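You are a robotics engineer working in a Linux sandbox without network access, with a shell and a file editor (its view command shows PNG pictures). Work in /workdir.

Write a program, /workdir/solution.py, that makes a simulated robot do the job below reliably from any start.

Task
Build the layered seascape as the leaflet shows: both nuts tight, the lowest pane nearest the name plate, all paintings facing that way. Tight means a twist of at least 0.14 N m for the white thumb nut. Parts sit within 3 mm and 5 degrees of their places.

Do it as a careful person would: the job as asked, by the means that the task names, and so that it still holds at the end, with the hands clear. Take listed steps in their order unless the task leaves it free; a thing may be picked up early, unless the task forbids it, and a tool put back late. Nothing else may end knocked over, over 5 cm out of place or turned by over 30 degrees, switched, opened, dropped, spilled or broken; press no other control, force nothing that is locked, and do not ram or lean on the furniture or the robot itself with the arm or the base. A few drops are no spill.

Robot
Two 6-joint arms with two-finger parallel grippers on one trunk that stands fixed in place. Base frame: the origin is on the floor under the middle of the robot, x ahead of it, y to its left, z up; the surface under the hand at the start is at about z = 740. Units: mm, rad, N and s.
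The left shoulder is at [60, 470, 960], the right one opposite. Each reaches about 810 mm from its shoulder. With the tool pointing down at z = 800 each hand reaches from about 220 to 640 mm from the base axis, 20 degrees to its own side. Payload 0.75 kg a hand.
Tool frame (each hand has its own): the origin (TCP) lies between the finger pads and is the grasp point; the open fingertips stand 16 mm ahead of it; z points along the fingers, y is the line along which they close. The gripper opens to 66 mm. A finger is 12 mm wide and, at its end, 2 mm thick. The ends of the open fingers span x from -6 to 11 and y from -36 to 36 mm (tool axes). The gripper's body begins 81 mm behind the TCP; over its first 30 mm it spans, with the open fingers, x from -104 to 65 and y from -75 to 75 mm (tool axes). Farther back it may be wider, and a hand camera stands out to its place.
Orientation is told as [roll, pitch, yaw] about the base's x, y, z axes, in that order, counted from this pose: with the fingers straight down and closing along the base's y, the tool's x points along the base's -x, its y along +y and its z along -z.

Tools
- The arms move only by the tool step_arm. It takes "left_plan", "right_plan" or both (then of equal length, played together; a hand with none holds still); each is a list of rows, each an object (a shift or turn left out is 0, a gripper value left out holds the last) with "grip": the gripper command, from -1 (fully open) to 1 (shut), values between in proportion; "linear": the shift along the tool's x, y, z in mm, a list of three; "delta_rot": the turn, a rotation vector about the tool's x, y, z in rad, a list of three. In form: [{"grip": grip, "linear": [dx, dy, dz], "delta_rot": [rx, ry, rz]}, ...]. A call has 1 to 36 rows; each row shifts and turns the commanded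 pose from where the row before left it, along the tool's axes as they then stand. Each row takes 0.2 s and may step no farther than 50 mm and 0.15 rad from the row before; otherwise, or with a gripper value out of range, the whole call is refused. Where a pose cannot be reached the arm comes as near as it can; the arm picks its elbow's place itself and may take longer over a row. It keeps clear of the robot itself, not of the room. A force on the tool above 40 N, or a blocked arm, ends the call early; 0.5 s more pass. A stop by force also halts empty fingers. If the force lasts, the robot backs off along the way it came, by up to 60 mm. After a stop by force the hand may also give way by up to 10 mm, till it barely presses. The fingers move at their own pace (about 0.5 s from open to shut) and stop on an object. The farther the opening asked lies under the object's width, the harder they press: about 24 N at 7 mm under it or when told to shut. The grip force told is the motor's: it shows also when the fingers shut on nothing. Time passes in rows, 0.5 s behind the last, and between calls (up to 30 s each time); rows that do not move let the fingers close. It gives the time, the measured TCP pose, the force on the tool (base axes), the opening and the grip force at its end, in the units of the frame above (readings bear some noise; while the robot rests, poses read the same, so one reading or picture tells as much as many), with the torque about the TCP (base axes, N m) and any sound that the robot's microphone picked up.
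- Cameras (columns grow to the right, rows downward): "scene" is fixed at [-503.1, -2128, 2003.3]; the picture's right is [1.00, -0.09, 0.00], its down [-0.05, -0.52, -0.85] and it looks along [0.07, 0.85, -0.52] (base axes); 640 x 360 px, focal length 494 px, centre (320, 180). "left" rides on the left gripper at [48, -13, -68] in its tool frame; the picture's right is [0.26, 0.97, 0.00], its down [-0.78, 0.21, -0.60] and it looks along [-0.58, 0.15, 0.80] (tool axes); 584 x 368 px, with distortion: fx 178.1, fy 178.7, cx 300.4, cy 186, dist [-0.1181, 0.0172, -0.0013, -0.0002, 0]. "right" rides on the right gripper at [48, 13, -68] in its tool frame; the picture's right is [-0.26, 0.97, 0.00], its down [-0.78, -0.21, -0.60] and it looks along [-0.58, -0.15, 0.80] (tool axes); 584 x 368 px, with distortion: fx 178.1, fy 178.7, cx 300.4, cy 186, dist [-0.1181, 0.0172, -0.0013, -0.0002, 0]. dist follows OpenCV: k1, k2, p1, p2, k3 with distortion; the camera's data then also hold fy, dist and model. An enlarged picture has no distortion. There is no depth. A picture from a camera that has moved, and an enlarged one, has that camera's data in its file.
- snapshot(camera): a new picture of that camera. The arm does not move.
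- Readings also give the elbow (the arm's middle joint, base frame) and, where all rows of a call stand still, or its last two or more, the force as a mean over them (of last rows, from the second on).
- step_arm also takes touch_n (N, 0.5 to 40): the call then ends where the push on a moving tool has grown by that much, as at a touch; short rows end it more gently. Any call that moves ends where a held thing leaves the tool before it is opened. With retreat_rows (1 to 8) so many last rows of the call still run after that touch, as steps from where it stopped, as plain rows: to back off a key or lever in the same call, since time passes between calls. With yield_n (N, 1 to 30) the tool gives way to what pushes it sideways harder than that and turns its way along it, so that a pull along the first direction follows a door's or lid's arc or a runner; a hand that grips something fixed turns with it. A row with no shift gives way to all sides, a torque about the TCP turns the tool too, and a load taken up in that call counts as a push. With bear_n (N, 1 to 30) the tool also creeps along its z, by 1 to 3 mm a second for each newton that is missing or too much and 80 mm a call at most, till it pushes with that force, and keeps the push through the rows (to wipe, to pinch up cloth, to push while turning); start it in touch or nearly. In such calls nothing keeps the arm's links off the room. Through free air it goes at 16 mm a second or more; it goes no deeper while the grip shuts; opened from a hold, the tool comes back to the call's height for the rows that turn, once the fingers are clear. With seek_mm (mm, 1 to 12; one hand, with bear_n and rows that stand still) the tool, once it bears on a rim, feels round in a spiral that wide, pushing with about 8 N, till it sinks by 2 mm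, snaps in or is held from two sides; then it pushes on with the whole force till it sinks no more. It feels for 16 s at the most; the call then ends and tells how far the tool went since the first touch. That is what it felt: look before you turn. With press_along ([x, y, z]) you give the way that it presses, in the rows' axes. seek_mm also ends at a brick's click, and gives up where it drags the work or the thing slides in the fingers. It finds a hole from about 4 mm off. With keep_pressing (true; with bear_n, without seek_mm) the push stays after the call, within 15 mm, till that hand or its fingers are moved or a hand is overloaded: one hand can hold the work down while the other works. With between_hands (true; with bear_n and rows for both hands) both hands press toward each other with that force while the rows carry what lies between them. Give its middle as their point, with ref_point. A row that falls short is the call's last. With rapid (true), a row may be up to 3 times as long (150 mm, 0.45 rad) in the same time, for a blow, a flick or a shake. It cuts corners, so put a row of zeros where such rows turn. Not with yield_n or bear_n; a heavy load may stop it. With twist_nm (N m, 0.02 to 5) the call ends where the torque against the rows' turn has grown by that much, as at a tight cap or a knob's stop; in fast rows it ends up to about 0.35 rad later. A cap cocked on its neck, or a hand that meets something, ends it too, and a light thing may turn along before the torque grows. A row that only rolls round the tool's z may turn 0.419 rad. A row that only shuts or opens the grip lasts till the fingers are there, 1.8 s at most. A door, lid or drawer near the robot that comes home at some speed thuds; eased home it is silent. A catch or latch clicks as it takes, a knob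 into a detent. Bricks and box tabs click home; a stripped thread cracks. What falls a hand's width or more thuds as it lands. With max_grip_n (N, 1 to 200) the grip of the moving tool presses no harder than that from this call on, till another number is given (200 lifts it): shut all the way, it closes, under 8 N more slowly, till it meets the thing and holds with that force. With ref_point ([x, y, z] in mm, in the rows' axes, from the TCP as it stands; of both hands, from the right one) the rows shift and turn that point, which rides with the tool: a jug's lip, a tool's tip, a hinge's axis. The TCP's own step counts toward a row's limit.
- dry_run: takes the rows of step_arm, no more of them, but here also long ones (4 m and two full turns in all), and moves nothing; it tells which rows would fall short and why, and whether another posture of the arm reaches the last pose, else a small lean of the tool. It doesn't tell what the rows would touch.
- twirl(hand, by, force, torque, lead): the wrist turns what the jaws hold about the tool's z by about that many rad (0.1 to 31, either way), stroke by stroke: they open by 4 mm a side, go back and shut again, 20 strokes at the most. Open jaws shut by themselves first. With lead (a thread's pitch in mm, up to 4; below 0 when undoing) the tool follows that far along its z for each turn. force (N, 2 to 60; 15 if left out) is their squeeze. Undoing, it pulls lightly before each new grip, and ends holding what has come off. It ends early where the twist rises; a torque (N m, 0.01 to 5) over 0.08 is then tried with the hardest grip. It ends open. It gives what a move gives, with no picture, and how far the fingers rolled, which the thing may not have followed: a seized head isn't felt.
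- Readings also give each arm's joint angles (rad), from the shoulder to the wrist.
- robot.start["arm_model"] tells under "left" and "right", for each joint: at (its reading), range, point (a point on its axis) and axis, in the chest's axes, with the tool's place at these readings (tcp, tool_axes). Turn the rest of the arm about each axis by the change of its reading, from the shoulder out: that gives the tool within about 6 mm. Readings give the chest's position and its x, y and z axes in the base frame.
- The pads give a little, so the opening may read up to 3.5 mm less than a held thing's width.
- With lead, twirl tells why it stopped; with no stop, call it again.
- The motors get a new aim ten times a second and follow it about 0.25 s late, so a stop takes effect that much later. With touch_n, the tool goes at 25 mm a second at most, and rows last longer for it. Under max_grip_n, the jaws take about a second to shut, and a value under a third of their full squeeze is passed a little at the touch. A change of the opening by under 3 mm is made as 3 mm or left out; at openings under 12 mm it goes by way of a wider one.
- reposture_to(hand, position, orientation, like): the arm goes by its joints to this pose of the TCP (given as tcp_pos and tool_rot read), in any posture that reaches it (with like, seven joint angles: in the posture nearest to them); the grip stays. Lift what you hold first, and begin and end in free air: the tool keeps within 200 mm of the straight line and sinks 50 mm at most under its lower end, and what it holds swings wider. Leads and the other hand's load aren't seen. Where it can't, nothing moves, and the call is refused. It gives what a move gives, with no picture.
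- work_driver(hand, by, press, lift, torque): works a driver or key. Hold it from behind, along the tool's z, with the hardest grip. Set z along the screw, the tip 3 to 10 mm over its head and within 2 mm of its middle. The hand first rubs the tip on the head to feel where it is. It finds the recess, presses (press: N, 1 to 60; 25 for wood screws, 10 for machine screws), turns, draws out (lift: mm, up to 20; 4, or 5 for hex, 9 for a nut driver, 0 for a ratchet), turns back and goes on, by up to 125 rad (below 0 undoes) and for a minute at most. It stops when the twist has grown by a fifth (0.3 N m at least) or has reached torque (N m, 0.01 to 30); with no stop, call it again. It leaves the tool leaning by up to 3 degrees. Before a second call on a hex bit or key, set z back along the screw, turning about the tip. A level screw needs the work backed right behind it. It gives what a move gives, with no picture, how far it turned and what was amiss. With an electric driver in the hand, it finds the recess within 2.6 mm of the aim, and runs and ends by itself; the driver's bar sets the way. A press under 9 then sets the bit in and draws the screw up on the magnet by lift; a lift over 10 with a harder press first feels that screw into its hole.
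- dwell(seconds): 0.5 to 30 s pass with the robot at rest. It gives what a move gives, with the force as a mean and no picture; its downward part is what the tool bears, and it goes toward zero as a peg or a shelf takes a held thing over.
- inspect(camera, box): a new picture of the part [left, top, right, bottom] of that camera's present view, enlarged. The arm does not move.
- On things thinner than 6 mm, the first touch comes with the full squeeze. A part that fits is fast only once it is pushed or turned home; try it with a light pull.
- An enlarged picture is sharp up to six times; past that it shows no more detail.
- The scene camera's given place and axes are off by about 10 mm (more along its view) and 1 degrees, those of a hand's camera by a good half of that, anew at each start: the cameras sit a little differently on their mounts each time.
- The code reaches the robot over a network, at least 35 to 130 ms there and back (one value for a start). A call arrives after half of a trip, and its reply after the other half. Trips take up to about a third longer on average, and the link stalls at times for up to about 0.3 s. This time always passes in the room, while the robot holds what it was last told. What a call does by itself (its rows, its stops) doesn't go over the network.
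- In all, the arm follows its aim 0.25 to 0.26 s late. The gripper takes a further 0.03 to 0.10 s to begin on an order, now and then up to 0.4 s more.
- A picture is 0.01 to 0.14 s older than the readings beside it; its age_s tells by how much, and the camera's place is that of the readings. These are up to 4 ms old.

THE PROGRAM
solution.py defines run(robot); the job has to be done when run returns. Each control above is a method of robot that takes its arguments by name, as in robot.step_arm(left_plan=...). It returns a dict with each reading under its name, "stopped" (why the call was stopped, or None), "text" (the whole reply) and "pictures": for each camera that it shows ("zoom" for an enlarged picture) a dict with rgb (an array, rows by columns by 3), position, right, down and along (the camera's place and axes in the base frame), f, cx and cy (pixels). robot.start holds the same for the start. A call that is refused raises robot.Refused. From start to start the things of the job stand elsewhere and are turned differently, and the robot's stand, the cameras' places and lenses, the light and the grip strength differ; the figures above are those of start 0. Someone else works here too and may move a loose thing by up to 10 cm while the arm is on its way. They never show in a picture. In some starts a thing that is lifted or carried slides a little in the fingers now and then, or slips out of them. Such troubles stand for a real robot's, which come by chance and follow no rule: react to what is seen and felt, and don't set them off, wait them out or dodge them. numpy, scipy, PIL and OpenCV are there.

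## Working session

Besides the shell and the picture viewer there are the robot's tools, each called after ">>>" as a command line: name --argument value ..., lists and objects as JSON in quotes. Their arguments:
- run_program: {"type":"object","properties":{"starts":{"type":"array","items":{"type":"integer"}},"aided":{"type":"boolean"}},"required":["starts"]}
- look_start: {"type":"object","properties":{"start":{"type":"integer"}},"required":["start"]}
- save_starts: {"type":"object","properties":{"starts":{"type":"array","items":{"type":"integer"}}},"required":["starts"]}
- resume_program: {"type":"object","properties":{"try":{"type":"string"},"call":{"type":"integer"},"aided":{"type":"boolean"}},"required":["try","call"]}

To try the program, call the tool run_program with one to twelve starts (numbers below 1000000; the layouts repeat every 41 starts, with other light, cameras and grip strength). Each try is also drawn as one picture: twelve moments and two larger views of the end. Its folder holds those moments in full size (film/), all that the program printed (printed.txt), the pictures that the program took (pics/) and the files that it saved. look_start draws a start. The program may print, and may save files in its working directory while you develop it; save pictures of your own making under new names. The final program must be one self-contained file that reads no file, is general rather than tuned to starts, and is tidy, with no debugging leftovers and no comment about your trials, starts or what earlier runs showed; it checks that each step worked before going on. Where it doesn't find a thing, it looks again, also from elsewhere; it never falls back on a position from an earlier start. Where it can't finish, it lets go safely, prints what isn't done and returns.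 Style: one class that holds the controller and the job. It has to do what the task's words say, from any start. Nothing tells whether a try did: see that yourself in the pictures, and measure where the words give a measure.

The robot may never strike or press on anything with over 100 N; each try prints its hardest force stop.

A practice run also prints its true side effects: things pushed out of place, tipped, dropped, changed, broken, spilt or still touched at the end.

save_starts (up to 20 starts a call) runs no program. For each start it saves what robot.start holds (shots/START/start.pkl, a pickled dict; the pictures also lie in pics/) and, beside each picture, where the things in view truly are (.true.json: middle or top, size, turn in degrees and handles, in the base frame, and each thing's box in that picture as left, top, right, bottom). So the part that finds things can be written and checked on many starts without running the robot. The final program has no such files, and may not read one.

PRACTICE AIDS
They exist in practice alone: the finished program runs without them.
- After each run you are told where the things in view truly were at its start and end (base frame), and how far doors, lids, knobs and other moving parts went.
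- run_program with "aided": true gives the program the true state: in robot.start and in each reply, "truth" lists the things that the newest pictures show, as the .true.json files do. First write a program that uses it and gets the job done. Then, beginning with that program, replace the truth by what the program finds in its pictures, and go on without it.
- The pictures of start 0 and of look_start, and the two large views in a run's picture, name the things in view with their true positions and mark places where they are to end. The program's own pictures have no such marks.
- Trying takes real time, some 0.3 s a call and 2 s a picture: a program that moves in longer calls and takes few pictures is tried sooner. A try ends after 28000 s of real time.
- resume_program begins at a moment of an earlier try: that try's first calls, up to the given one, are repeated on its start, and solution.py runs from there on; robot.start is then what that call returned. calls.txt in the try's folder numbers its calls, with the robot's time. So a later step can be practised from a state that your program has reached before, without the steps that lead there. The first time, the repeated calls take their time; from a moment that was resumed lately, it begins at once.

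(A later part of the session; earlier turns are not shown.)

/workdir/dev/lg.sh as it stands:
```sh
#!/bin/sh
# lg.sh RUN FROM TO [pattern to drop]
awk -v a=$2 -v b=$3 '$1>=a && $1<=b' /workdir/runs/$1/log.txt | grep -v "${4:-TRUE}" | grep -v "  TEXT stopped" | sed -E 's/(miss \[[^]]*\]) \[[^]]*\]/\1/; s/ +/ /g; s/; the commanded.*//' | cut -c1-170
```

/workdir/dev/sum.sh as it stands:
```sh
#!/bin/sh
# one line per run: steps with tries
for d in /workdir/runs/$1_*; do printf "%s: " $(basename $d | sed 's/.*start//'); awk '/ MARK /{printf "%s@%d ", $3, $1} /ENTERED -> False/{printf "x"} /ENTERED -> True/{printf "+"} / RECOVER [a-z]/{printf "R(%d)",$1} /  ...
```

>>> run_program --starts '[346,352,365,357,366,330,367,338,347,355,333,332]' --aided true

```text
start 346: the program ran to its end; ended at 998 s after 574 calls; force stops 0; side effects: none; picture: runs/031_start346/film.png
truly, at the start (base frame, mm): seascape base middle [508.0, -47.0, 778.0], turned -177.0 degrees; light bar middle [304.0, -105.0, 758.0], turned -3.0 degrees; notched rail middle [495.0, 117.0, 763.0], turned 89.0 degrees; notched rail middle [443.0, -177.0, 763.0], turned 92.0 degrees; sand pane middle [344.0, -294.0, 775.0], turned -91.0 degrees; surf pane middle [343.0, 256.0, 781.0], turned -91.0 degrees; wave pane middle [454.0, -297.0, 787.0], turned -91.0 degrees; boat pane middle [428.0, 254.0, 793.0], turned -91.0 degrees; lighthouse pane middle [513.0, 252.0, 799.0], turned -91.0 degrees; hill pane middle [569.0, -319.0, 805.0], turned -91.0 degrees; sunset pane middle [606.0, 270.0, 811.0], turned -91.0 degrees; white thumb nut middle [380.0, -279.0, 759.0], turned -171.0 degrees; white thumb nut middle [388.0, 326.0, 759.0], turned 110.0 degrees; seascape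 board middle [551.0, -24.0, 751.0], turned -91.0 degrees; seascape leaflet middle [723.0, -28.0, 883.0], turned -91.0 degrees
truly, at the end (base frame, mm): seascape base middle [375.0, -11.0, 778.0], turned -103.0 degrees; light bar middle [374.0, -11.0, 771.0], turned -103.0 degrees; notched rail middle [388.0, 52.0, 785.0], turned 77.0 degrees; notched rail middle [361.0, -75.0, 785.0], turned -103.0 degrees; sand pane middle [310.0, 3.0, 806.0], turned -102.0 degrees; surf pane middle [332.0, -2.0, 812.0], turned -102.0 degrees; wave pane middle [353.0, -7.0, 818.0], turned -102.0 degrees; boat pane middle [374.0, -11.0, 824.0], turned -102.0 degrees; lighthouse pane middle [396.0, -16.0, 830.0], turned -102.0 degrees; hill pane middle [418.0, -21.0, 836.0], turned -102.0 degrees; sunset pane middle [439.0, -26.0, 842.0], turned -102.0 degrees; white thumb nut middle [359.0, -81.0, 807.0], turned -154.0 degrees; white thumb nut middle [390.0, 58.0, 807.0], turned -167.0 degrees; blue glass block middle [575.0, 428.0, 751.0], turned 75.0 degrees; green glass block middle [572.0, 543.0, 751.0], turned -15.0 degrees; teal t-shirt middle [473.0, -670.0, 770.0], its own corners (two of the hem, then the upper outer ends) [[396.0, -649.0, 742.0], [462.0, -699.0, 745.0], [461.0, -756.0, 741.0], [418.0, -581.0, 741.0]], the middle of its top edge [572.0, -695.0, 749.0], 18% lying open

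start 352: the program ran to its end; ended at 240 s after 125 calls; force stops 0; side effects: none; picture: runs/031_start352/film.png
truly, at the start (base frame, mm): seascape base middle [433.0, 40.0, 778.0], turned 90.0 degrees; light bar middle [434.0, 278.0, 758.0], turned -10.0 degrees; notched rail middle [545.0, 169.0, 763.0], turned 90.0 degrees; notched rail middle [514.0, -133.0, 763.0], turned 85.0 degrees; sand pane middle [405.0, -245.0, 775.0], turned -90.0 degrees; surf pane middle [390.0, 305.0, 781.0], turned -90.0 degrees; wave pane middle [515.0, -245.0, 787.0], turned -90.0 degrees; boat pane middle [475.0, 305.0, 793.0], turned -90.0 degrees; lighthouse pane middle [560.0, 305.0, 799.0], turned -90.0 degrees; hill pane middle [630.0, -265.0, 805.0], turned -90.0 degrees; sunset pane middle [653.0, 325.0, 811.0], turned -90.0 degrees; white thumb nut middle [564.0, -221.0, 759.0], turned 149.0 degrees; white thumb nut middle [421.0, 167.0, 759.0], turned -38.0 degrees; seascape board middle [605.0, 30.0, 751.0], turned -90.0 degrees; seascape leaflet middle [777.0, 30.0, 883.0], turned -90.0 degrees
truly, at the end (base frame, mm): seascape base middle [433.0, 40.0, 778.0], turned 90.0 degrees; light bar middle [433.0, 40.0, 771.0], turned -90.0 degrees; notched rail middle [545.0, 169.0, 763.0], turned 90.0 degrees; notched rail middle [612.0, -70.0, 767.0], turned -176.0 degrees; sand pane middle [405.0, -245.0, 775.0], turned -90.0 degrees; surf pane middle [390.0, 305.0, 781.0], turned -90.0 degrees; wave pane middle [515.0, -245.0, 787.0], turned -90.0 degrees; boat pane middle [475.0, 305.0, 793.0], turned -90.0 degrees; lighthouse pane middle [560.0, 305.0, 799.0], turned -90.0 degrees; hill pane middle [630.0, -265.0, 805.0], turned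 -90.0 degrees; sunset pane middle [653.0, 325.0, 811.0], turned -90.0 degrees; white thumb nut middle [564.0, -221.0, 759.0], turned 149.0 degrees; white thumb nut middle [421.0, 167.0, 759.0], turned -38.0 degrees; seascape board middle [605.0, 30.0, 751.0], turned -90.0 degrees; seascape leaflet middle [777.0, 30.0, 883.0], turned -90.0 degrees; blue glass block middle [625.0, 478.0, 751.0], turned 75.0 degrees
Traceback (most recent call last):
  File "solution.py", line 2180, in g
    r.say(name.upper(),*[getattr(x,'name',x) for x in a if isinstance(x,str) or hasattr(x,'name')]); out=f(s,*a,**k)
                                                                                                         ~^^^^^^^^^^
  File "solution.py", line 1975, in stage
    raise RuntimeError(f"no hand can take the {thing.name} to its place")
RuntimeError: no hand can take the rail to its place

start 365: the program ran to its end; ended at 908 s after 527 calls; force stops 0; side effects: none; picture: runs/031_start365/film.png
truly, at the start (base frame, mm): seascape base middle [474.0, 34.0, 778.0], turned -11.0 degrees; light bar middle [352.0, -178.0, 758.0], turned -4.0 degrees; notched rail middle [545.0, 170.0, 763.0], turned 90.0 degrees; notched rail middle [543.0, -108.0, 763.0], turned -90.0 degrees; sand pane middle [402.0, -243.0, 775.0], turned -90.0 degrees; surf pane middle [391.0, 307.0, 781.0], turned -90.0 degrees; wave pane middle [512.0, -244.0, 787.0], turned -90.0 degrees; boat pane middle [476.0, 307.0, 793.0], turned -90.0 degrees; lighthouse pane middle [561.0, 306.0, 799.0], turned -90.0 degrees; hill pane middle [627.0, -264.0, 805.0], turned -90.0 degrees; sunset pane middle [654.0, 326.0, 811.0], turned -90.0 degrees; white thumb nut middle [455.0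, -188.0, 759.0], turned 96.0 degrees; white thumb nut middle [349.0, 178.0, 759.0], turned -165.0 degrees; seascape board middle [604.0, 31.0, 751.0], turned -90.0 degrees
truly, at the end (base frame, mm): seascape base middle [429.0, 19.0, 778.0], turned -80.0 degrees; light bar middle [428.0, 19.0, 771.0], turned 100.0 degrees; notched rail middle [418.0, 83.0, 785.0], turned 100.0 degrees; notched rail middle [440.0, -45.0, 785.0], turned -80.0 degrees; sand pane middle [364.0, 8.0, 806.0], turned -80.0 degrees; surf pane middle [385.0, 11.0, 812.0], turned -80.0 degrees; wave pane middle [407.0, 15.0, 818.0], turned -80.0 degrees; boat pane middle [429.0, 19.0, 824.0], turned -80.0 degrees; lighthouse pane middle [450.0, 23.0, 830.0], turned -80.0 degrees; hill pane middle [472.0, 26.0, 836.0], turned -80.0 degrees; sunset pane middle [494.0, 30.0, 842.0], turned -80.0 degrees; white thumb nut middle [441.0, -52.0, 807.0], turned 108.0 degrees; white thumb nut middle [417.0, 89.0, 807.0], turned 58.0 degrees; teal t-shirt middle [523.0, -620.0, 770.0], its own corners (two of the hem, then the upper outer ends) [[446.0, -599.0, 742.0], [512.0, -649.0, 745.0], [511.0, -706.0, 741.0], [468.0, -531.0, 741.0]], the middle of its top edge [622.0, -645.0, 749.0], 18% lying open; blue glass block middle [625.0, 478.0, 751.0], turned 75.0 degrees

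start 357: the program ran to its end; ended at 874 s after 485 calls; force stops 0; side effects: none; picture: runs/031_start357/film.png
truly, at the start (base frame, mm): seascape base middle [485.0, -20.0, 778.0], turned -90.0 degrees; light bar middle [330.0, -57.0, 758.0], turned -4.0 degrees; notched rail middle [495.0, 119.0, 763.0], turned 90.0 degrees; notched rail middle [495.0, -159.0, 763.0], turned -90.0 degrees; sand pane middle [355.0, -295.0, 775.0], turned -90.0 degrees; surf pane middle [340.0, 255.0, 781.0], turned -90.0 degrees; wave pane middle [465.0, -295.0, 787.0], turned -90.0 degrees; boat pane middle [425.0, 255.0, 793.0], turned -90.0 degrees; lighthouse pane middle [510.0, 255.0, 799.0], turned -90.0 degrees; hill pane middle [580.0, -315.0, 805.0], turned -90.0 degrees; sunset pane middle [603.0, 275.0, 811.0], turned -90.0 degrees; white thumb nut middle [437.0, -255.0, 759.0], turned -5.0 degrees; white thumb nut middle [456.0, 372.0, 749.0], turned 35.0 degrees; seascape board middle [555.0, -20.0, 751.0], turned -90.0 degrees; seascape leaflet middle [727.0, -20.0, 883.0], turned -90.0 degrees; teal t-shirt middle [473.0, -670.0, 770.0], its own corners (two of the hem, then the upper outer ends) [[396.0, -649.0, 742.0], [462.0, -699.0, 745.0], [461.0, -756.0, 741.0], [418.0, -581.0, 741.0]], the middle of its top edge [572.0, -695.0, 749.0], 18% lying open
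truly, at the end (base frame, mm): seascape base middle [397.0, 8.0, 778.0], turned -93.0 degrees; light bar middle [396.0, 9.0, 771.0], turned -92.0 degrees; notched rail middle [400.0, 74.0, 785.0], turned 87.0 degrees; notched rail middle [394.0, -57.0, 785.0], turned -93.0 degrees; sand pane middle [331.0, 11.0, 806.0], turned -92.0 degrees; surf pane middle [353.0, 10.0, 812.0], turned -92.0 degrees; wave pane middle [375.0, 9.0, 818.0], turned -92.0 degrees; boat pane middle [397.0, 9.0, 824.0], turned -92.0 degrees; lighthouse pane middle [419.0, 8.0, 830.0], turned -92.0 degrees; hill pane middle [441.0, 6.0, 836.0], turned -93.0 degrees; sunset pane middle [463.0, 6.0, 842.0], turned -92.0 degrees; white thumb nut middle [393.0, -63.0, 807.0], turned -128.0 degrees; white thumb nut middle [400.0, 80.0, 807.0], turned -147.0 degrees; blue glass block middle [575.0, 428.0, 751.0], turned 75.0 degrees; green glass block middle [572.0, 543.0, 751.0], turned -15.0 degrees; teal t-shirt middle [473.0, -670.0, 770.0], its own corners (two of the hem, then the upper outer ends) [[396.0, -649.0, 742.0], [462.0, -699.0, 745.0], [461.0, -756.0, 741.0], [418.0, -581.0, 741.0]], the middle of its top edge [572.0, -695.0, 749.0], 18% lying open

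start 366: the program ran to its end; ended at 877 s after 500 calls; force stops 0; side effects: none; picture: runs/031_start366/film.png
truly, at the start (base frame, mm): seascape base middle [478.0, -31.0, 778.0], turned -90.0 degrees; light bar middle [317.0, -26.0, 758.0], turned -27.0 degrees; notched rail middle [487.0, 109.0, 763.0], turned 90.0 degrees; notched rail middle [489.0, -170.0, 763.0], turned -90.0 degrees; sand pane middle [349.0, -306.0, 775.0], turned -90.0 degrees; surf pane middle [332.0, 244.0, 781.0], turned -90.0 degrees; wave pane middle [459.0, -306.0, 787.0], turned -90.0 degrees; boat pane middle [417.0, 244.0, 793.0], turned -90.0 degrees; lighthouse pane middle [502.0, 244.0, 799.0], turned -90.0 degrees; hill pane middle [575.0, -325.0, 805.0], turned -90.0 degrees; sunset pane middle [594.0, 265.0, 811.0], turned -90.0 degrees; white thumb nut middle [324.0, -139.0, 759.0], turned -155.0 degrees; white thumb nut middle [386.0, 379.0, 750.0], turned 3.0 degrees; seascape board middle [548.0, -30.0, 751.0], turned -90.0 degrees; teal t-shirt middle [473.0, -670.0, 770.0], its own corners (two of the hem, then the upper outer ends) [[396.0, -649.0, 742.0], [462.0, -699.0, 745.0], [461.0, -756.0, 741.0], [418.0, -581.0, 741.0]], the middle of its top edge [572.0, -695.0, 749.0], 18% lying open; seascape leaflet middle [720.0, -29.0, 883.0], turned -90.0 degrees
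truly, at the end (base frame, mm): seascape base middle [402.0, 7.0, 778.0], turned -93.0 degrees; light bar middle [401.0, 7.0, 771.0], turned -94.0 degrees; notched rail middle [406.0, 72.0, 785.0], turned 87.0 degrees; notched rail middle [398.0, -58.0, 785.0], turned -93.0 degrees; sand pane middle [336.0, 11.0, 806.0], turned -93.0 degrees; surf pane middle [358.0, 10.0, 812.0], turned -93.0 degrees; wave pane middle [380.0, 8.0, 818.0], turned -93.0 degrees; boat pane middle [402.0, 7.0, 824.0], turned -93.0 degrees; lighthouse pane middle [424.0, 6.0, 830.0], turned -93.0 degrees; hill pane middle [446.0, 4.0, 836.0], turned -93.0 degrees; sunset pane middle [468.0, 3.0, 842.0], turned -93.0 degrees; white thumb nut middle [398.0, -64.0, 807.0], turned -145.0 degrees; white thumb nut middle [406.0, 78.0, 807.0], turned 165.0 degrees; green glass block middle [572.0, 543.0, 751.0], turned -15.0 degrees; teal t-shirt middle [473.0, -670.0, 770.0], its own corners (two of the hem, then the upper outer ends) [[396.0, -649.0, 742.0], [462.0, -699.0, 745.0], [461.0, -756.0, 741.0], [418.0, -581.0, 741.0]], the middle of its top edge [572.0, -695.0, 749.0], 18% lying open

start 330: the program ran to its end; ended at 975 s after 526 calls; force stops 0; side effects: none; picture: runs/031_start330/film.png
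truly, at the start (base frame, mm): seascape base middle [477.0, 42.0, 778.0], turned -90.0 degrees; light bar middle [327.0, 42.0, 758.0], turned 0.0 degrees; notched rail middle [487.0, 182.0, 763.0], turned 90.0 degrees; notched rail middle [488.0, -97.0, 763.0], turned -90.0 degrees; sand pane middle [348.0, -233.0, 775.0], turned -90.0 degrees; surf pane middle [332.0, 317.0, 781.0], turned -90.0 degrees; wave pane middle [458.0, -233.0, 787.0], turned -90.0 degrees; boat pane middle [417.0, 317.0, 793.0], turned -90.0 degrees; lighthouse pane middle [502.0, 317.0, 799.0], turned -90.0 degrees; hill pane middle [573.0, -252.0, 805.0], turned -90.0 degrees; sunset pane middle [594.0, 338.0, 811.0], turned -90.0 degrees; white thumb nut middle [284.0, 162.0, 759.0], turned 100.0 degrees; white thumb nut middle [469.0, 320.0, 759.0], turned -176.0 degrees; seascape board middle [547.0, 42.0, 751.0], turned -90.0 degrees; seascape leaflet middle [719.0, 43.0, 883.0], turned -90.0 degrees
truly, at the end (base frame, mm): seascape base middle [412.0, 25.0, 778.0], turned -93.0 degrees; light bar middle [411.0, 25.0, 771.0], turned 87.0 degrees; notched rail middle [416.0, 90.0, 785.0], turned 87.0 degrees; notched rail middle [408.0, -40.0, 785.0], turned -93.0 degrees; sand pane middle [347.0, 29.0, 806.0], turned -93.0 degrees; surf pane middle [369.0, 28.0, 812.0], turned -93.0 degrees; wave pane middle [390.0, 26.0, 818.0], turned -93.0 degrees; boat pane middle [412.0, 25.0, 824.0], turned -93.0 degrees; lighthouse pane middle [434.0, 24.0, 830.0], turned -93.0 degrees; hill pane middle [456.0, 23.0, 836.0], turned -93.0 degrees; sunset pane middle [478.0, 21.0, 842.0], turned -93.0 degrees; white thumb nut middle [408.0, -46.0, 807.0], turned 24.0 degrees; white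 thumb nut middle [416.0, 97.0, 807.0], turned -87.0 degrees; teal t-shirt middle [473.0, -570.0, 770.0], its own corners (two of the hem, then the upper outer ends) [[396.0, -549.0, 742.0], [462.0, -599.0, 745.0], [461.0, -656.0, 741.0], [418.0, -481.0, 741.0]], the middle of its top edge [572.0, -595.0, 749.0], 18% lying open; blue glass block middle [575.0, 528.0, 751.0], turned 75.0 degrees

start 367: the program ran to its end; ended at 1094 s after 570 calls; force stops 0; side effects: none; picture: runs/031_start367/film.png
truly, at the start (base frame, mm): seascape base middle [535.0, 25.0, 778.0], turned -90.0 degrees; light bar middle [407.0, -1.0, 758.0], turned 3.0 degrees; notched rail middle [423.0, 228.0, 763.0], turned -2.0 degrees; notched rail middle [475.0, -208.0, 763.0], turned -2.0 degrees; sand pane middle [406.0, -251.0, 775.0], turned -90.0 degrees; surf pane middle [388.0, 299.0, 781.0], turned -90.0 degrees; wave pane middle [516.0, -250.0, 787.0], turned -90.0 degrees; boat pane middle [473.0, 299.0, 793.0], turned -90.0 degrees; lighthouse pane middle [558.0, 300.0, 799.0], turned -90.0 degrees; hill pane middle [631.0, -270.0, 805.0], turned -90.0 degrees; sunset pane middle [651.0, 320.0, 811.0], turned -90.0 degrees; white thumb nut middle [573.0, -222.0, 759.0], turned 75.0 degrees; white thumb nut middle [525.0, 308.0, 759.0], turned 37.0 degrees; seascape board middle [605.0, 25.0, 751.0], turned -90.0 degrees
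truly, at the end (base frame, mm): seascape base middle [432.0, 38.0, 778.0], turned -94.0 degrees; light bar middle [432.0, 38.0, 771.0], turned 86.0 degrees; notched rail middle [436.0, 103.0, 785.0], turned 86.0 degrees; notched rail middle [428.0, -28.0, 785.0], turned -94.0 degrees; sand pane middle [366.0, 42.0, 806.0], turned -94.0 degrees; surf pane middle [388.0, 41.0, 812.0], turned -94.0 degrees; wave pane middle [410.0, 39.0, 818.0], turned -94.0 degrees; boat pane middle [432.0, 38.0, 824.0], turned -94.0 degrees; lighthouse pane middle [454.0, 36.0, 830.0], turned -94.0 degrees; hill pane middle [476.0, 35.0, 836.0], turned -94.0 degrees; sunset pane middle [498.0, 33.0, 842.0], turned -94.0 degrees; white thumb nut middle [427.0, -34.0, 807.0], turned 82.0 degrees; white thumb nut middle [437.0, 109.0, 807.0], turned 79.0 degrees; teal t-shirt middle [523.0, -620.0, 770.0], its own corners (two of the hem, then the upper outer ends) [[446.0, -599.0, 742.0], [512.0, -649.0, 745.0], [511.0, -706.0, 741.0], [468.0, -531.0, 741.0]], the middle of its top edge [622.0, -645.0, 749.0], 18% lying open; blue glass block middle [625.0, 478.0, 751.0], turned 75.0 degrees

start 338: the program ran to its end; ended at 934 s after 551 calls; force stops 0; side effects: none; picture: runs/031_start338/film.png
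truly, at the start (base frame, mm): seascape base middle [530.0, 19.0, 778.0], turned -91.0 degrees; light bar middle [351.0, 5.0, 758.0], turned -172.0 degrees; notched rail middle [542.0, 158.0, 763.0], turned 89.0 degrees; notched rail middle [538.0, -120.0, 763.0], turned -91.0 degrees; sand pane middle [396.0, -254.0, 775.0], turned -91.0 degrees; surf pane middle [389.0, 296.0, 781.0], turned -91.0 degrees; wave pane middle [506.0, -256.0, 787.0], turned -91.0 degrees; boat pane middle [474.0, 295.0, 793.0], turned -91.0 degrees; lighthouse pane middle [559.0, 294.0, 799.0], turned -91.0 degrees; hill pane middle [621.0, -277.0, 805.0], turned -91.0 degrees; sunset pane middle [652.0, 312.0, 811.0], turned -91.0 degrees; white thumb nut middle [542.0, -239.0, 759.0], turned 33.0 degrees; white thumb nut middle [434.0, 206.0, 759.0], turned -133.0 degrees; seascape board middle [600.0, 18.0, 751.0], turned -91.0 degrees
truly, at the end (base frame, mm): seascape base middle [430.0, 33.0, 778.0], turned -95.0 degrees; light bar middle [431.0, 34.0, 771.0], turned -95.0 degrees; notched rail middle [435.0, 99.0, 785.0], turned 85.0 degrees; notched rail middle [425.0, -32.0, 785.0], turned -95.0 degrees; sand pane middle [364.0, 39.0, 806.0], turned -94.0 degrees; surf pane middle [386.0, 37.0, 812.0], turned -94.0 degrees; wave pane middle [408.0, 35.0, 818.0], turned -95.0 degrees; boat pane middle [430.0, 33.0, 824.0], turned -94.0 degrees; lighthouse pane middle [452.0, 32.0, 830.0], turned -95.0 degrees; hill pane middle [474.0, 30.0, 836.0], turned -94.0 degrees; sunset pane middle [496.0, 28.0, 842.0], turned -94.0 degrees; white thumb nut middle [424.0, -38.0, 807.0], turned -115.0 degrees; white thumb nut middle [436.0, 105.0, 807.0], turned -37.0 degrees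; teal t-shirt middle [524.0, -620.0, 770.0], its own corners (two of the hem, then the upper outer ends) [[446.0, -599.0, 742.0], [512.0, -649.0, 745.0], [511.0, -706.0, 741.0], [468.0, -531.0, 741.0]], the middle of its top edge [622.0, -645.0, 749.0], 18% lying open; blue glass block middle [625.0, 478.0, 751.0], turned 75.0 degrees

start 347: the program ran to its end; ended at 1072 s after 609 calls; force stops 0; side effects: none; picture: runs/031_start347/film.png
truly, at the start (base frame, mm): seascape base middle [485.0, -20.0, 778.0], turned -90.0 degrees; light bar middle [313.0, -47.0, 758.0], turned 4.0 degrees; notched rail middle [495.0, 119.0, 763.0], turned 90.0 degrees; notched rail middle [495.0, -159.0, 763.0], turned -90.0 degrees; sand pane middle [355.0, -295.0, 775.0], turned -90.0 degrees; surf pane middle [340.0, 255.0, 781.0], turned -90.0 degrees; wave pane middle [465.0, -295.0, 787.0], turned -90.0 degrees; boat pane middle [425.0, 255.0, 793.0], turned -90.0 degrees; lighthouse pane middle [510.0, 255.0, 799.0], turned -90.0 degrees; hill pane middle [580.0, -315.0, 805.0], turned -90.0 degrees; sunset pane middle [603.0, 275.0, 811.0], turned -90.0 degrees; white thumb nut middle [417.0, 356.0, 759.0], turned -9.0 degrees; seascape board middle [555.0, -20.0, 751.0], turned -90.0 degrees
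truly, at the end (base frame, mm): seascape base middle [395.0, -11.0, 778.0], turned -95.0 degrees; light bar middle [395.0, -12.0, 771.0], turned -95.0 degrees; notched rail middle [400.0, 54.0, 785.0], turned 85.0 degrees; notched rail middle [388.0, -76.0, 785.0], turned -95.0 degrees; sand pane middle [328.0, -6.0, 806.0], turned -95.0 degrees; surf pane middle [351.0, -7.0, 812.0], turned -95.0 degrees; wave pane middle [373.0, -9.0, 818.0], turned -95.0 degrees; boat pane middle [395.0, -11.0, 824.0], turned -95.0 degrees; lighthouse pane middle [416.0, -13.0, 830.0], turned -95.0 degrees; hill pane middle [438.0, -15.0, 836.0], turned -95.0 degrees; sunset pane middle [460.0, -17.0, 842.0], turned -95.0 degrees; white thumb nut middle [388.0, -83.0, 807.0], turned 173.0 degrees; white thumb nut middle [401.0, 60.0, 807.0], turned 166.0 degrees; teal t-shirt middle [473.0, -670.0, 770.0], its own corners (two of the hem, then the upper outer ends) [[396.0, -649.0, 742.0], [462.0, -699.0, 745.0], [461.0, -756.0, 741.0], [418.0, -581.0, 741.0]], the middle of its top edge [572.0, -695.0, 749.0], 18% lying open

start 355: the program ran to its end; ended at 884 s after 511 calls; force stops 0; side effects: none; picture: runs/031_start355/film.png
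truly, at the start (base frame, mm): seascape base middle [479.0, -18.0, 778.0], turned -89.0 degrees; light bar middle [329.0, -19.0, 758.0], turned 1.0 degrees; notched rail middle [488.0, 122.0, 763.0], turned 91.0 degrees; notched rail middle [491.0, -157.0, 763.0], turned -89.0 degrees; sand pane middle [353.0, -294.0, 775.0], turned -89.0 degrees; surf pane middle [331.0, 256.0, 781.0], turned -89.0 degrees; wave pane middle [463.0, -293.0, 787.0], turned -89.0 degrees; boat pane middle [416.0, 257.0, 793.0], turned -89.0 degrees; lighthouse pane middle [501.0, 258.0, 799.0], turned -89.0 degrees; hill pane middle [578.0, -312.0, 805.0], turned -89.0 degrees; sunset pane middle [594.0, 279.0, 811.0], turned -89.0 degrees; white thumb nut middle [655.0, -257.0, 759.0], turned 132.0 degrees; white thumb nut middle [359.0, 333.0, 759.0], turned -98.0 degrees; seascape board middle [549.0, -17.0, 751.0], turned -89.0 degrees; seascape leaflet middle [721.0, -15.0, 883.0], turned -89.0 degrees
truly, at the end (base frame, mm): seascape base middle [389.0, 16.0, 778.0], turned -95.0 degrees; light bar middle [390.0, 16.0, 771.0], turned -95.0 degrees; notched rail middle [395.0, 81.0, 785.0], turned 85.0 degrees; notched rail middle [385.0, -49.0, 785.0], turned -95.0 degrees; sand pane middle [324.0, 22.0, 806.0], turned -95.0 degrees; surf pane middle [346.0, 20.0, 812.0], turned -95.0 degrees; wave pane middle [368.0, 18.0, 818.0], turned -95.0 degrees; boat pane middle [390.0, 16.0, 824.0], turned -95.0 degrees; lighthouse pane middle [412.0, 14.0, 830.0], turned -94.0 degrees; hill pane middle [434.0, 12.0, 836.0], turned -95.0 degrees; sunset pane middle [456.0, 11.0, 842.0], turned -95.0 degrees; white thumb nut middle [384.0, -55.0, 807.0], turned 54.0 degrees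; white thumb nut middle [395.0, 87.0, 807.0], turned -23.0 degrees; blue glass block middle [575.0, 428.0, 751.0], turned 75.0 degrees; green glass block middle [572.0, 543.0, 751.0], turned -15.0 degrees; teal t-shirt middle [473.0, -670.0, 770.0], its own corners (two of the hem, then the upper outer ends) [[396.0, -649.0, 742.0], [462.0, -699.0, 745.0], [461.0, -756.0, 741.0], [418.0, -581.0, 741.0]], the middle of its top edge [572.0, -695.0, 749.0], 18% lying open

start 333: the program ran to its end; ended at 622 s after 433 calls; force stops 0; side effects: sea rail0 is still touched; picture: runs/031_start333/film.png
truly, at the start (base frame, mm): seascape base middle [535.0, 13.0, 778.0], turned -89.0 degrees; light bar middle [376.0, -80.0, 758.0], turned -164.0 degrees; notched rail middle [478.0, 180.0, 763.0], turned 85.0 degrees; notched rail middle [548.0, -126.0, 763.0], turned -89.0 degrees; sand pane middle [410.0, -264.0, 775.0], turned -89.0 degrees; surf pane middle [385.0, 285.0, 781.0], turned -89.0 degrees; wave pane middle [520.0, -262.0, 787.0], turned -89.0 degrees; boat pane middle [470.0, 287.0, 793.0], turned -89.0 degrees; lighthouse pane middle [555.0, 288.0, 799.0], turned -89.0 degrees; hill pane middle [635.0, -280.0, 805.0], turned -89.0 degrees; sunset pane middle [648.0, 310.0, 811.0], turned -89.0 degrees; white thumb nut middle [706.0, -221.0, 759.0], turned -53.0 degrees; white thumb nut middle [343.0, 210.0, 759.0], turned 65.0 degrees; seascape board middle [605.0, 14.0, 751.0], turned -89.0 degrees
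truly, at the end (base frame, mm): seascape base middle [536.0, 13.0, 778.0], turned -89.0 degrees; light bar middle [536.0, 13.0, 771.0], turned -89.0 degrees; notched rail middle [494.0, 80.0, 819.0], turned 90.0 degrees; notched rail middle [548.0, -126.0, 763.0], turned -89.0 degrees; sand pane middle [410.0, -264.0, 775.0], turned -89.0 degrees; surf pane middle [385.0, 285.0, 781.0], turned -89.0 degrees; wave pane middle [520.0, -262.0, 787.0], turned -89.0 degrees; boat pane middle [470.0, 287.0, 793.0], turned -89.0 degrees; lighthouse pane middle [555.0, 288.0, 799.0], turned -89.0 degrees; hill pane middle [635.0, -280.0, 805.0], turned -89.0 degrees; sunset pane middle [650.0, 310.0, 811.0], turned -89.0 degrees; white thumb nut middle [706.0, -221.0, 759.0], turned -53.0 degrees; white thumb nut middle [343.0, 210.0, 759.0], turned 65.0 degrees; seascape board middle [605.0, 14.0, 751.0], turned -89.0 degrees; seascape leaflet middle [777.0, 17.0, 883.0], turned -89.0 degrees; blue glass block middle [625.0, 478.0, 751.0], turned 75.0 degrees
Traceback (most recent call last):
  File "solution.py", line 927, in call
    reply = getattr(self.robot, control)(**arguments)
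  File "solution.py", line 2122, in f
    if r.get('t',0)>s.limit: raise KeyboardInterrupt('dev time limit')
                             ^^^^^^^^^^^^^^^^^^^^^^^^^^^^^^^^^^^^^^^^^
KeyboardInterrupt: dev time limit

start 332: the program ran to its end; ended at 816 s after 483 calls; force stops 0; side effects: none; picture: runs/031_start332/film.png
truly, at the start (base frame, mm): seascape base middle [531.0, 26.0, 778.0], turned -91.0 degrees; light bar middle [370.0, 65.0, 758.0], turned -152.0 degrees; notched rail middle [543.0, 165.0, 763.0], turned 89.0 degrees; notched rail middle [539.0, -113.0, 763.0], turned -91.0 degrees; sand pane middle [396.0, -246.0, 775.0], turned -91.0 degrees; surf pane middle [391.0, 304.0, 781.0], turned -91.0 degrees; wave pane middle [506.0, -248.0, 787.0], turned -91.0 degrees; boat pane middle [476.0, 302.0, 793.0], turned -91.0 degrees; lighthouse pane middle [561.0, 301.0, 799.0], turned -91.0 degrees; hill pane middle [621.0, -270.0, 805.0], turned -91.0 degrees; sunset pane middle [654.0, 319.0, 811.0], turned -91.0 degrees; white thumb nut middle [459.0, -197.0, 759.0], turned 127.0 degrees; white thumb nut middle [420.0, 204.0, 759.0], turned 76.0 degrees
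truly, at the end (base frame, mm): seascape base middle [423.0, 16.0, 778.0], turned -97.0 degrees; light bar middle [422.0, 16.0, 771.0], turned -97.0 degrees; notched rail middle [430.0, 81.0, 785.0], turned 83.0 degrees; notched rail middle [415.0, -49.0, 785.0], turned -97.0 degrees; sand pane middle [357.0, 23.0, 806.0], turned -96.0 degrees; surf pane middle [379.0, 21.0, 812.0], turned -96.0 degrees; wave pane middle [401.0, 18.0, 818.0], turned -96.0 degrees; boat pane middle [423.0, 16.0, 824.0], turned -97.0 degrees; lighthouse pane middle [445.0, 13.0, 830.0], turned -97.0 degrees; hill pane middle [466.0, 10.0, 836.0], turned -97.0 degrees; sunset pane middle [488.0, 8.0, 842.0], turned -97.0 degrees; white thumb nut middle [414.0, -55.0, 807.0], turned 133.0 degrees; white thumb nut middle [431.0, 87.0, 807.0], turned -107.0 degrees; blue glass block middle [625.0, 478.0, 751.0], turned 75.0 degrees; teal t-shirt middle [524.0, -620.0, 770.0], its own corners (two of the hem, then the upper outer ends) [[446.0, -599.0, 742.0], [512.0, -649.0, 745.0], [511.0, -706.0, 741.0], [468.0, -531.0, 741.0]], the middle of its top edge [622.0, -645.0, 749.0], 18% lying open
```

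```bash
cd /workdir; dev/sum.sh 031 | cut -c1-330; dev/lg.sh 031_start333 75 125 | grep -v "see base\|GLIDE" | cut -c1-165 | head -90
```

```text
330: found@48 +bar@71 ++rails@115 Lli(115)Lli(127)ddnear@172 +n+nnuts@318 Lsa(318)+sand@346 Lsu(346)+surf@375 Lwa(375)+wave@404 Lbo(404)+boat@435 Lli(435)+lighthouse@464 Lhi(464)+hill@493 Lsu(493)+sunset@522 true@525 
332: found@48 +bar@70 ++rails@114 near@125 +n+nnuts@274 Lsa(274)+sand@302 Lsu(302)+surf@331 Lwa(331)+wave@360 Lbo(360)+boat@391 Lli(391)+lighthouse@421 Lhi(421)+hill@450 Lsu(450)+sunset@479 true@482 
333: found@47 +bar@70 ttxxxxxxxxxdxxxxxxxxxdxxxxxxxxxdxxxxxx
338: found@47 +bar@70 x++rails@124 Lba(132)tnear@145 +n+nnuts@332 Lsa(332)+sand@360 Lsu(360)+surf@389 Lwa(389)+wave@418 Lbo(418)+boat@449 Lli(449)+lighthouse@478 Lhi(478)+hill@507 Lsu(507)+Lsu(546)sunset@548 true@550 
346: found@96 +bar@119 d++rails@179 O(199)near@212 +n+nnuts@364 Lsa(364)+sand@392 Lsu(392)+surf@422 Lwa(422)+wave@452 Lbo(452)+boat@483 Lli(483)+lighthouse@512 Lhi(512)+hill@541 Lsu(541)+sunset@570 true@573 
347: found@46 +bar@68 ++rails@112 Lnu(120)tLhi(123)Lhi(135)dnear@164 +n+nnuts@330 Lsa(330)+sand@358 Lsu(358)+surf@389 Lwa(389)S(400)R(400)Lwa(402)+wave@453 Lbo(453)+boat@484 Lli(484)+lighthouse@513 Lhi(513)x+hill@557 Lsu(557)S(568)R(568)Lsu(570)+sunset@605 true@608 
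352: found@46 +bar@68 dS(93)R(93)Lra(95)d
355: found@46 +bar@68 ++rails@112 Lhi(112)Lhi(124)dnear@154 +n+nnuts@300 Lsa(300)+sand@331 Lsu(331)+surf@360 Lwa(360)+wave@389 Lbo(389)+boat@420 Lli(420)+lighthouse@449 Lhi(449)+hill@478 Lsu(478)+sunset@507 true@510 
357: found@47 +bar@70 ++rails@113 dnear@140 +n+nnuts@277 Lsa(277)+sand@305 Lsu(305)+surf@334 Lwa(334)+wave@363 Lbo(363)+boat@394 Lli(394)+lighthouse@423 Lhi(423)+hill@452 Lsu(452)+sunset@481 true@484 
365: found@46 +bar@69 ++rails@114 dnear@162 +n+nnuts@319 Lsa(319)+sand@347 Lsu(347)+surf@376 Lwa(376)+wave@405 Lbo(405)+boat@436 Lli(436)+lighthouse@465 Lhi(465)+hill@494 Lsu(494)+sunset@523 true@526 
366: found@46 +bar@67 ++rails@113 dnear@140 +n+nnuts@292 Lsa(292)+sand@320 Lsu(320)+surf@349 Lwa(349)+wave@378 Lbo(378)+boat@409 Lli(409)+lighthouse@438 Lhi(438)+hill@467 Lsu(467)+sunset@496 true@499 
367: found@47 +bar@69 d+d+rails@145 Lli(145)Lli(157)ddnear@202 +n+nnuts@362 Lsa(362)+sand@390 Lsu(390)+surf@419 Lwa(419)+wave@448 Lbo(448)+boat@479 Lli(479)+lighthouse@508 Lhi(508)+hill@537 Lsu(537)+sunset@566 true@569 
75 travel left True [448.9 164.06 808.83] miss [-0.03 0.19 -1.17]
76 see rail True 0.11/250/1.3 0.13/245/2.0 0.62/275/2.1 moved (8.4,-8.8,0.2|-0.4,-0.1,0.9) pose (472.8,153.5,750.2|-0.6,-0.1,-3.4)
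76 TAKE_HOLD -> False
76 PICK -> False
76 STAGE rail
76 PLAN rail ('left', 0, 0.6, 49.5, '(-16.4,0.0,23.8|-25.1,0.0,178.2)')
76 STAGE -> ..
76 PICK rail
76 TAKE_HOLD rail
78 travel left True [456.47 154.72 808.94] miss [0.05 0.73 0.75]
79 see rail True 0.57/249/0.9 0.57/249/0.5 0.57/249/0.4 moved (-0.3,-0.2,-0.2|0.1,0.1,-0.1) pose (472.7,153.4,750.1|-0.5,-0.0,-3.5)
79 DESCEND left
80 glide left True miss [-0.06 0.74 0.92] F [2.9, -1.9, 5.8] op 49.9 
81 glide left True miss [0.41 0.07 0.71] F [2.5, -1.9, 4.8] op 49.9 
82 glide left True miss [-0.02 -0.19 -0.9 ] F [2.4, -1.7, 5.1] op 49.9 
82 DESCEND -> True
83 grip left 0 -> 32.6 32.8
83 TAKE_HOLD -> True
84 glide left True miss [-0.28 1.2 -0.92] F [0.1, 1.5, -9.3] op 32.6 in base (-59.8,142.5,34.1|-0.2,-0.1,-4.6)
84 PICK -> True
84 PLACE left
84 INSERT left
85 travel left True [516.94 78.99 847.55] miss [ 0.29 0.2 -2.21]
86 see rail True 0.65/266/2.9 0.65/266/2.4 0.65/266/1.0 moved (-0.4,-0.1,0.2|0.0,-0.0,0.0) pose (9.5,0.1,26.0|-178.2,0.1,-25.2)
87 glide left True miss [ 0.62 0.51 -0.44] F [2.8, -2.7, 3.9] op 32.6 in base (0.7,66.2,65.6|0.1,-0.1,0.1)
88 see rail True 0.66/266/2.3 0.66/266/1.7 0.66/266/0.7 moved (0.0,-0.1,-0.3|0.0,0.0,0.0) pose (9.4,0.1,26.2|-178.2,0.1,-25.2)
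89 glide left True miss [ 0.44 0.1 -0.96] F [3.2, -1.8, 3.5] op 32.6 in base (0.5,65.8,58.1|0.1,-0.1,0.1)
90 glide left True miss [ 1.09 -0.84 5.42] F [10.5, -9.4, 14.6] op 32.6 in base (1.3,64.7,55.6|0.0,-0.6,-0.0)
91 ENTERED left
92 see rail True 0.63/265/3.2 0.64/264/1.8 0.64/264/0.7 moved (0.0,-0.1,0.1|0.0,-0.4,-0.0) pose (9.5,0.1,26.1|-178.3,0.0,-24.5)
92 ENTERED -> False
93 glide left True miss [ 0.15 -0.31 0.39] F [1.4, -1.9, -9.0] op 32.6 in base (2.6,63.9,67.7|-0.4,-1.0,-0.2)
94 travel left True [517.67 79.39 847.58] miss [ 0.3 -0.08 -0.42]
95 see rail True 0.66/265/2.8 0.67/265/1.8 0.67/264/0.7 moved (0.2,-0.1,0.1|0.0,-0.3,-0.0) pose (9.7,0.2,26.1|-178.3,0.0,-24.0)
96 glide left True miss [-0.6 -0.7 -0.04] F [3.2, -2.4, 4.2] op 32.6 in base (-0.6,64.8,66.0|-0.0,-0.1,-0.3)
97 see rail True 0.65/265/1.7 0.65/267/1.1 0.65/267/0.5 moved (0.0,-0.0,0.1|0.0,-0.2,0.0) pose (9.8,0.2,26.0|-178.4,0.1,-23.7)
98 glide left True miss [-1.47 0.92 -1.38] F [-0.7, 0.0, 2.7] op 32.6 in base (-1.6,66.6,57.5|0.2,0.4,-0.0)
99 glide left True miss [ 0.35 -0.38 5.74] F [-10.2, 9.2, 8.7] op 32.6 in base (0.4,65.2,55.7|-0.2,-0.0,-0.0)
100 ENTERED left
101 see rail True 0.64/267/1.1 0.64/266/0.5 0.64/267/0.4 moved (-0.1,0.0,0.0|0.0,-0.1,-0.0) pose (9.7,0.2,26.0|-178.4,0.0,-23.5)
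101 ENTERED -> False
102 glide left True miss [-0.35 0.38 -0.11] F [-1.0, -0.1, -9.2] op 32.6 in base (3.2,65.1,67.1|-0.5,-0.7,0.0)
103 travel left True [517.87 79.63 847.53] miss [-0.3 -0.33 -0.05]
104 see rail True 0.66/266/1.2 0.66/266/0.9 0.66/266/0.5 moved (-0.0,-0.0,0.1|0.0,-0.0,-0.0) pose (9.7,0.2,25.9|-178.4,0.0,-23.5)
105 glide left True miss [-0.27 -0.57 0.42] F [2.1, -2.0, 3.8] op 32.6 in base (-0.2,65.0,66.5|-0.2,-0.1,0.0)
106 see rail True 0.65/267/1.8 0.65/268/1.2 0.66/268/0.6 moved (0.2,-0.0,-0.0|0.0,-0.1,0.0) pose (9.8,0.2,26.0|-178.4,0.0,-23.3)
107 glide left True miss [-0.95 0.63 -1.58] F [-2.6, 1.2, 3.2] op 32.6 in base (-1.1,66.3,57.3|-0.0,0.5,0.1)
108 glide left True miss [ 1.34 -1.33 5.88] F [3.8, -3.2, 10.1] op 32.6 in base (1.4,64.1,56.0|-0.5,-0.3,0.0)
109 ENTERED left
110 see rail True 0.65/266/0.4 0.65/266/0.2 0.65/266/0.2 moved (-0.0,-0.0,-0.0|0.0,-0.0,-0.0) pose (9.8,0.2,26.0|-178.4,0.0,-23.2)
110 ENTERED -> False
111 glide left True miss [ 0. -0.73 1.54] F [13.6, -12.5, -5.1] op 32.6 in base (2.4,62.8,68.7|-0.4,-0.7,-0.6)
112 travel left True [518.96 80.86 847.54] miss [ 0.76 -0.52 0.14]
113 see rail True 0.66/267/1.3 0.66/267/1.0 0.66/267/0.5 moved (-0.0,0.0,0.0|0.0,-0.0,0.0) pose (9.7,0.2,25.9|-178.4,0.0,-23.2)
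114 glide left True miss [ 0.08 -0.15 -0.21] F [2.9, -3.5, 4.4] op 32.6 in base (1.0,66.5,65.8|-0.5,-0.0,-0.0)
115 see rail True 0.66/267/1.0 0.66/267/0.7 0.66/267/0.4 moved (0.1,-0.0,-0.0|0.0,-0.1,0.0) pose (9.8,0.2,26.0|-178.4,0.0,-23.1)
116 glide left True miss [-0.32 0.35 -1.82] F [-16.9, 16.1, -0.3] op 32.6 in base (0.5,67.2,57.1|0.1,0.2,0.0)
117 glide left True miss [ 0.43 -0.91 6.08] F [3.6, -3.3, 9.2] op 32.6 in base (1.4,65.8,56.1|-0.2,-0.1,0.0)
118 ENTERED left
119 see rail True 0.65/266/1.8 0.65/266/1.4 0.65/266/0.6 moved (0.1,-0.0,0.0|0.0,-0.1,-0.0) pose (9.9,0.2,26.0|-178.4,0.0,-23.0)
119 ENTERED -> False
120 glide left True miss [-0.61 0.26 -0.94] F [1.3, -0.2, -8.2] op 32.6 in base (2.1,65.3,66.3|0.1,-0.7,-0.6)
121 travel left True [516.81 79.52 847.51] miss [-0.13 0.28 -0.15]
122 see rail True 0.66/266/0.7 0.66/266/0.5 0.66/266/0.3 moved (-0.0,-0.0,0.0|0.0,-0.0,-0.0) pose (9.8,0.2,25.9|-178.4,0.0,-22.9)
123 glide left True miss [ 0.49 -0.46 1.22] F [2.8, -3.4, 4.3] op 32.6 in base (-1.0,64.9,67.3|0.0,-0.1,0.2)
124 see rail True 0.64/266/0.6 0.64/266/0.3 0.64/266/0.2 moved (-0.0,-0.0,0.1|0.0,-0.1,-0.0) pose (9.8,0.2,25.8|-178.4,0.0,-22.8)
125 glide left True miss [-0.49 -0.24 0.62] F [3.2, -3.1, 4.2] op 32.6 in base (-2.0,65.1,59.6|0.0,-0.1,0.0)
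```

```bash
cd /workdir && grep -n "TRUE notched" runs/031_start333/log.txt | head -5 | cut -c1-120; grep -E "see rail" runs/031_start333/log.txt | head -7 | cut -c1-170; python3 - <<'E'
import cv2,numpy as np,glob
F=[f'/workdir/runs/031_start333/ov{n:03d}.jpg' for n in (76,79,86)]
ims=[cv2.resize(cv2.imread(f),None,fx=.6,fy=.6,interpolation=cv2.INTER_AREA) for f in F]
cv2.imwrite('/tmp/m.png',np.hstack(ims))
E
```

```text
6:6     TRUE notched rail [478.0, 180.0, 763.0] yaw 85.0 z [750.0, 776.0] tilt=0
7:6     TRUE notched rail [548.0, -126.0, 763.0] yaw -89.0 z [750.0, 776.0] tilt=0
188:73     TRUE notched rail [440.0, 161.0, 763.0] yaw 86.0 z [750.0, 776.0] tilt=0
198:76     TRUE notched rail [428.0, 155.0, 763.0] yaw 87.0 z [750.0, 776.0] tilt=0
221:86     TRUE notched rail [490.0, 77.0, 836.0] yaw 91.0 z [823.0, 850.0] tilt=0
38   see rail True 0.83/336/0.4 moved (0.0,-0.0,0.4|0.0,-0.1,0.0) pose (477.5,181.6,750.2|-0.0,-0.0,-4.6)
38   see rail True 0.83/336/0.2 moved (-0.0,0.0,0.1|0.0,-0.0,-0.0) pose (477.5,181.6,750.2|-0.0,-0.0,-4.6)
40   see rail True 0.80/334/0.6 moved (0.0,-0.0,0.7|0.0,0.2,-0.0) pose (546.8,-123.4,750.2|0.0,-0.0,-179.0)
40   see rail True 0.80/334/0.2 moved (0.0,0.0,0.1|0.0,0.0,-0.0) pose (546.7,-123.4,750.2|0.0,-0.0,-179.0)
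73   see rail True 0.27/218/2.4 0.27/218/1.7 0.71/263/3.7 moved (-11.5,-19.3,-0.3|-0.2,-0.1,0.2) pose (465.3,162.7,750.0|-0.2,-0.1,-4.3)
76   see rail True 0.11/250/1.3 0.13/245/2.0 0.62/275/2.1 moved (8.4,-8.8,0.2|-0.4,-0.1,0.9) pose (472.8,153.5,750.2|-0.6,-0.1,-3.4)
79   see rail True 0.57/249/0.9 0.57/249/0.5 0.57/249/0.4 moved (-0.3,-0.2,-0.2|0.1,0.1,-0.1) pose (472.7,153.4,750.1|-0.5,-0.0,-3.5)
```

View /tmp/m.png

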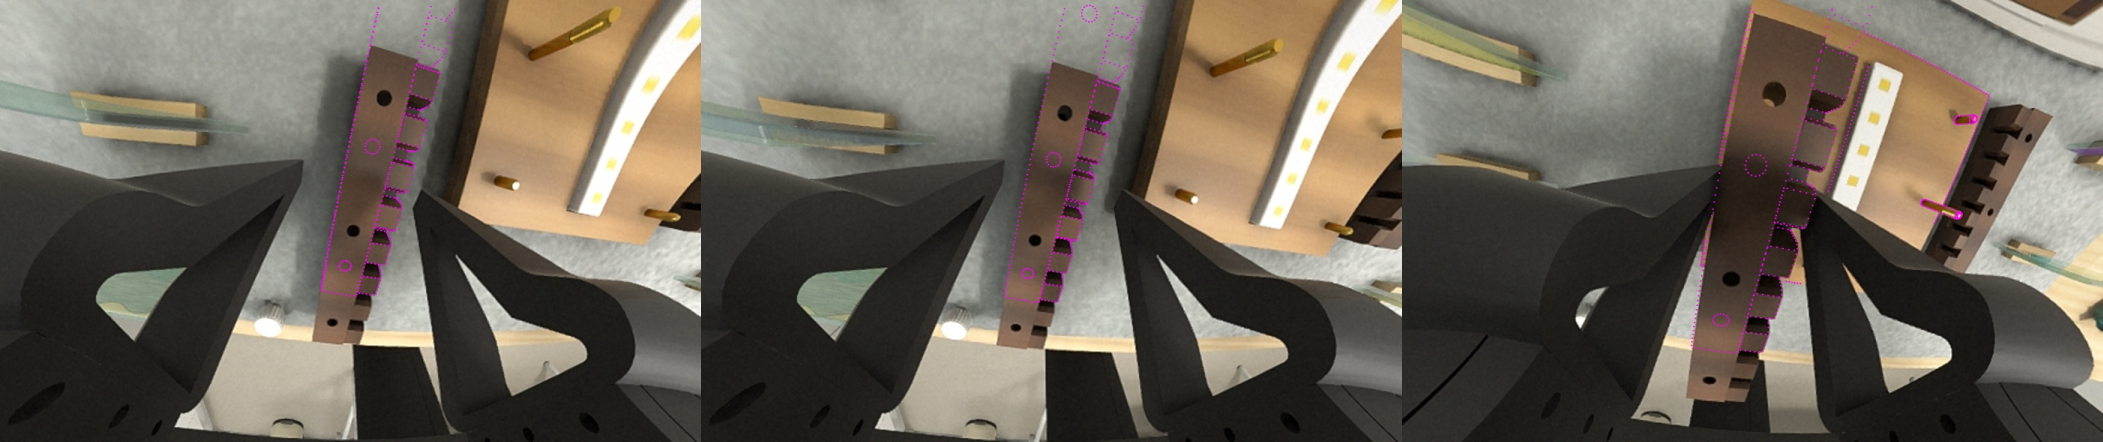

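```bash
cd /workdir && dev/lg.sh 031_start352 88 125 XXXX | grep -v "see base\|glide\|DESCEND\|TRUE [^n]\|see board\|TEXT" | cut -c1-150 | head -70
```

```text
91 grip right 0 -> 32.9 30.3
91 TAKE_HOLD -> True
92 PICK -> True
92 PLACE right
92 INSERT right
93 STOPPED step_arm stopped in row 28 (right hand): the held thing left the tool
93 RECOVER rail
93 RELEASE right rail
94 grip right 49.5 -> 49.8 0.1
95 RELEASE -> None
95 LOCATE rail
95 EXAMINE rail
97 travel right True [393.82 -33.9 897.71] miss [0.02 0.71 1.4 ]
98 TRUE notched rail [371.0, -119.0, 767.0] yaw -132.0 z [750.0, 783.0] tilt=90
98 MATCH rail
98 MATCH -> False
98 EXAMINE -> False
99 travel right True [325.82 -33.9 916.64] miss [ 0.07 0.64 -0.18]
101 travel right True [446.34 -77.35 950.96] miss [ 0.06 -0.09 -0. ]
103 travel right True [ 300. -330. 1000.] miss [-0.09 -0.68 -0.29]
104 travel left True [421.67 62.49 917.85] miss [-0.68 1.07 -3.96]
106 travel left True [ 300. 330. 1000.] miss [ 1.09 0.75 -1.83]
107 travel right True [ 458.72 -122.79 934.8 ] miss [0.35 0.59 0.78]
108 SEARCH rail
108 EXAMINE rail
109 travel right True [ 368.25 -163.26 897.71] miss [-0.19 0.4 0.6 ]
110 MATCH rail
110 see rail True 0.93/111/0.4 moved (0.0,0.3,-0.0|-0.0,-0.0,0.0) pose (362.1,-130.8,766.7|34.1,107.1,107.1)
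110 MATCH -> True
110 MATCH rail
110 see rail True 0.93/111/0.1 moved (-0.0,0.0,0.0|0.0,0.0,0.0) pose (362.1,-130.8,766.7|34.1,107.1,107.1)
110 MATCH -> True
110 EXAMINE -> True
110 SEARCH -> None
110 LOCATE -> None
110 RECOVER -> None
110 TURN_OVER rail
110 PLAN rail ('right', 17, 20.9, np.float64(42.06), '(-9.3,21.3,13.0|-89.8,-6.3,6.3)')
110 PICK rail
110 TAKE_HOLD rail
112 travel right True [ 377.24 -125.56 823.02] miss [0.23 0.86 0.75]
113 see rail True 0.86/84/0.5 0.86/84/0.3 0.86/84/0.1 moved (0.3,-0.0,0.5|-0.0,0.0,0.0) pose (362.2,-130.6,766.7|34.1,107.1,107.1)
117 grip right 0 -> 25.5 30.2
117 TAKE_HOLD -> True
118 PICK -> True
118 SET_DOWN right
119 travel right True [577.16 -80.74 807.49] miss [-0.82 0.01 -0.48]
120 TRUE notched rail [597.0, -72.0, 793.0] yaw 177.0 z [771.0, 816.0] tilt=34
120 see rail True 0.87/81/4.2 0.96/79/3.5 0.96/79/1.5 moved (-0.9,-3.7,0.5|0.0,0.2,-2.1) pose (-4.8,12.8,24.8|10.7,-121.9,122.0)
122 RELEASE right rail
123 grip right 42.06 -> 42.4 0.2
124 RELEASE -> None
125 TRUE notched rail [612.0, -70.0, 767.0] yaw -176.0 z [750.0, 783.0] tilt=90
125 see rail True 0.58/157/1.7 0.61/156/2.3 0.81/159/3.3 moved (-0.4,-1.4,0.8|2.4,-0.5,-0.5) pose (588.8,-72.1,759.5|28.7,28.3,86.0)
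125 SET_DOWN -> None
125 TURN_OVER -> None
125 STAGE rail
125 PLAN rail False
125 MAKE_WAY rail
125 PLAN rail False
125 MAKE_WAY -> False
125 PLAN rail False
125 Traceback (most recent call last):
```

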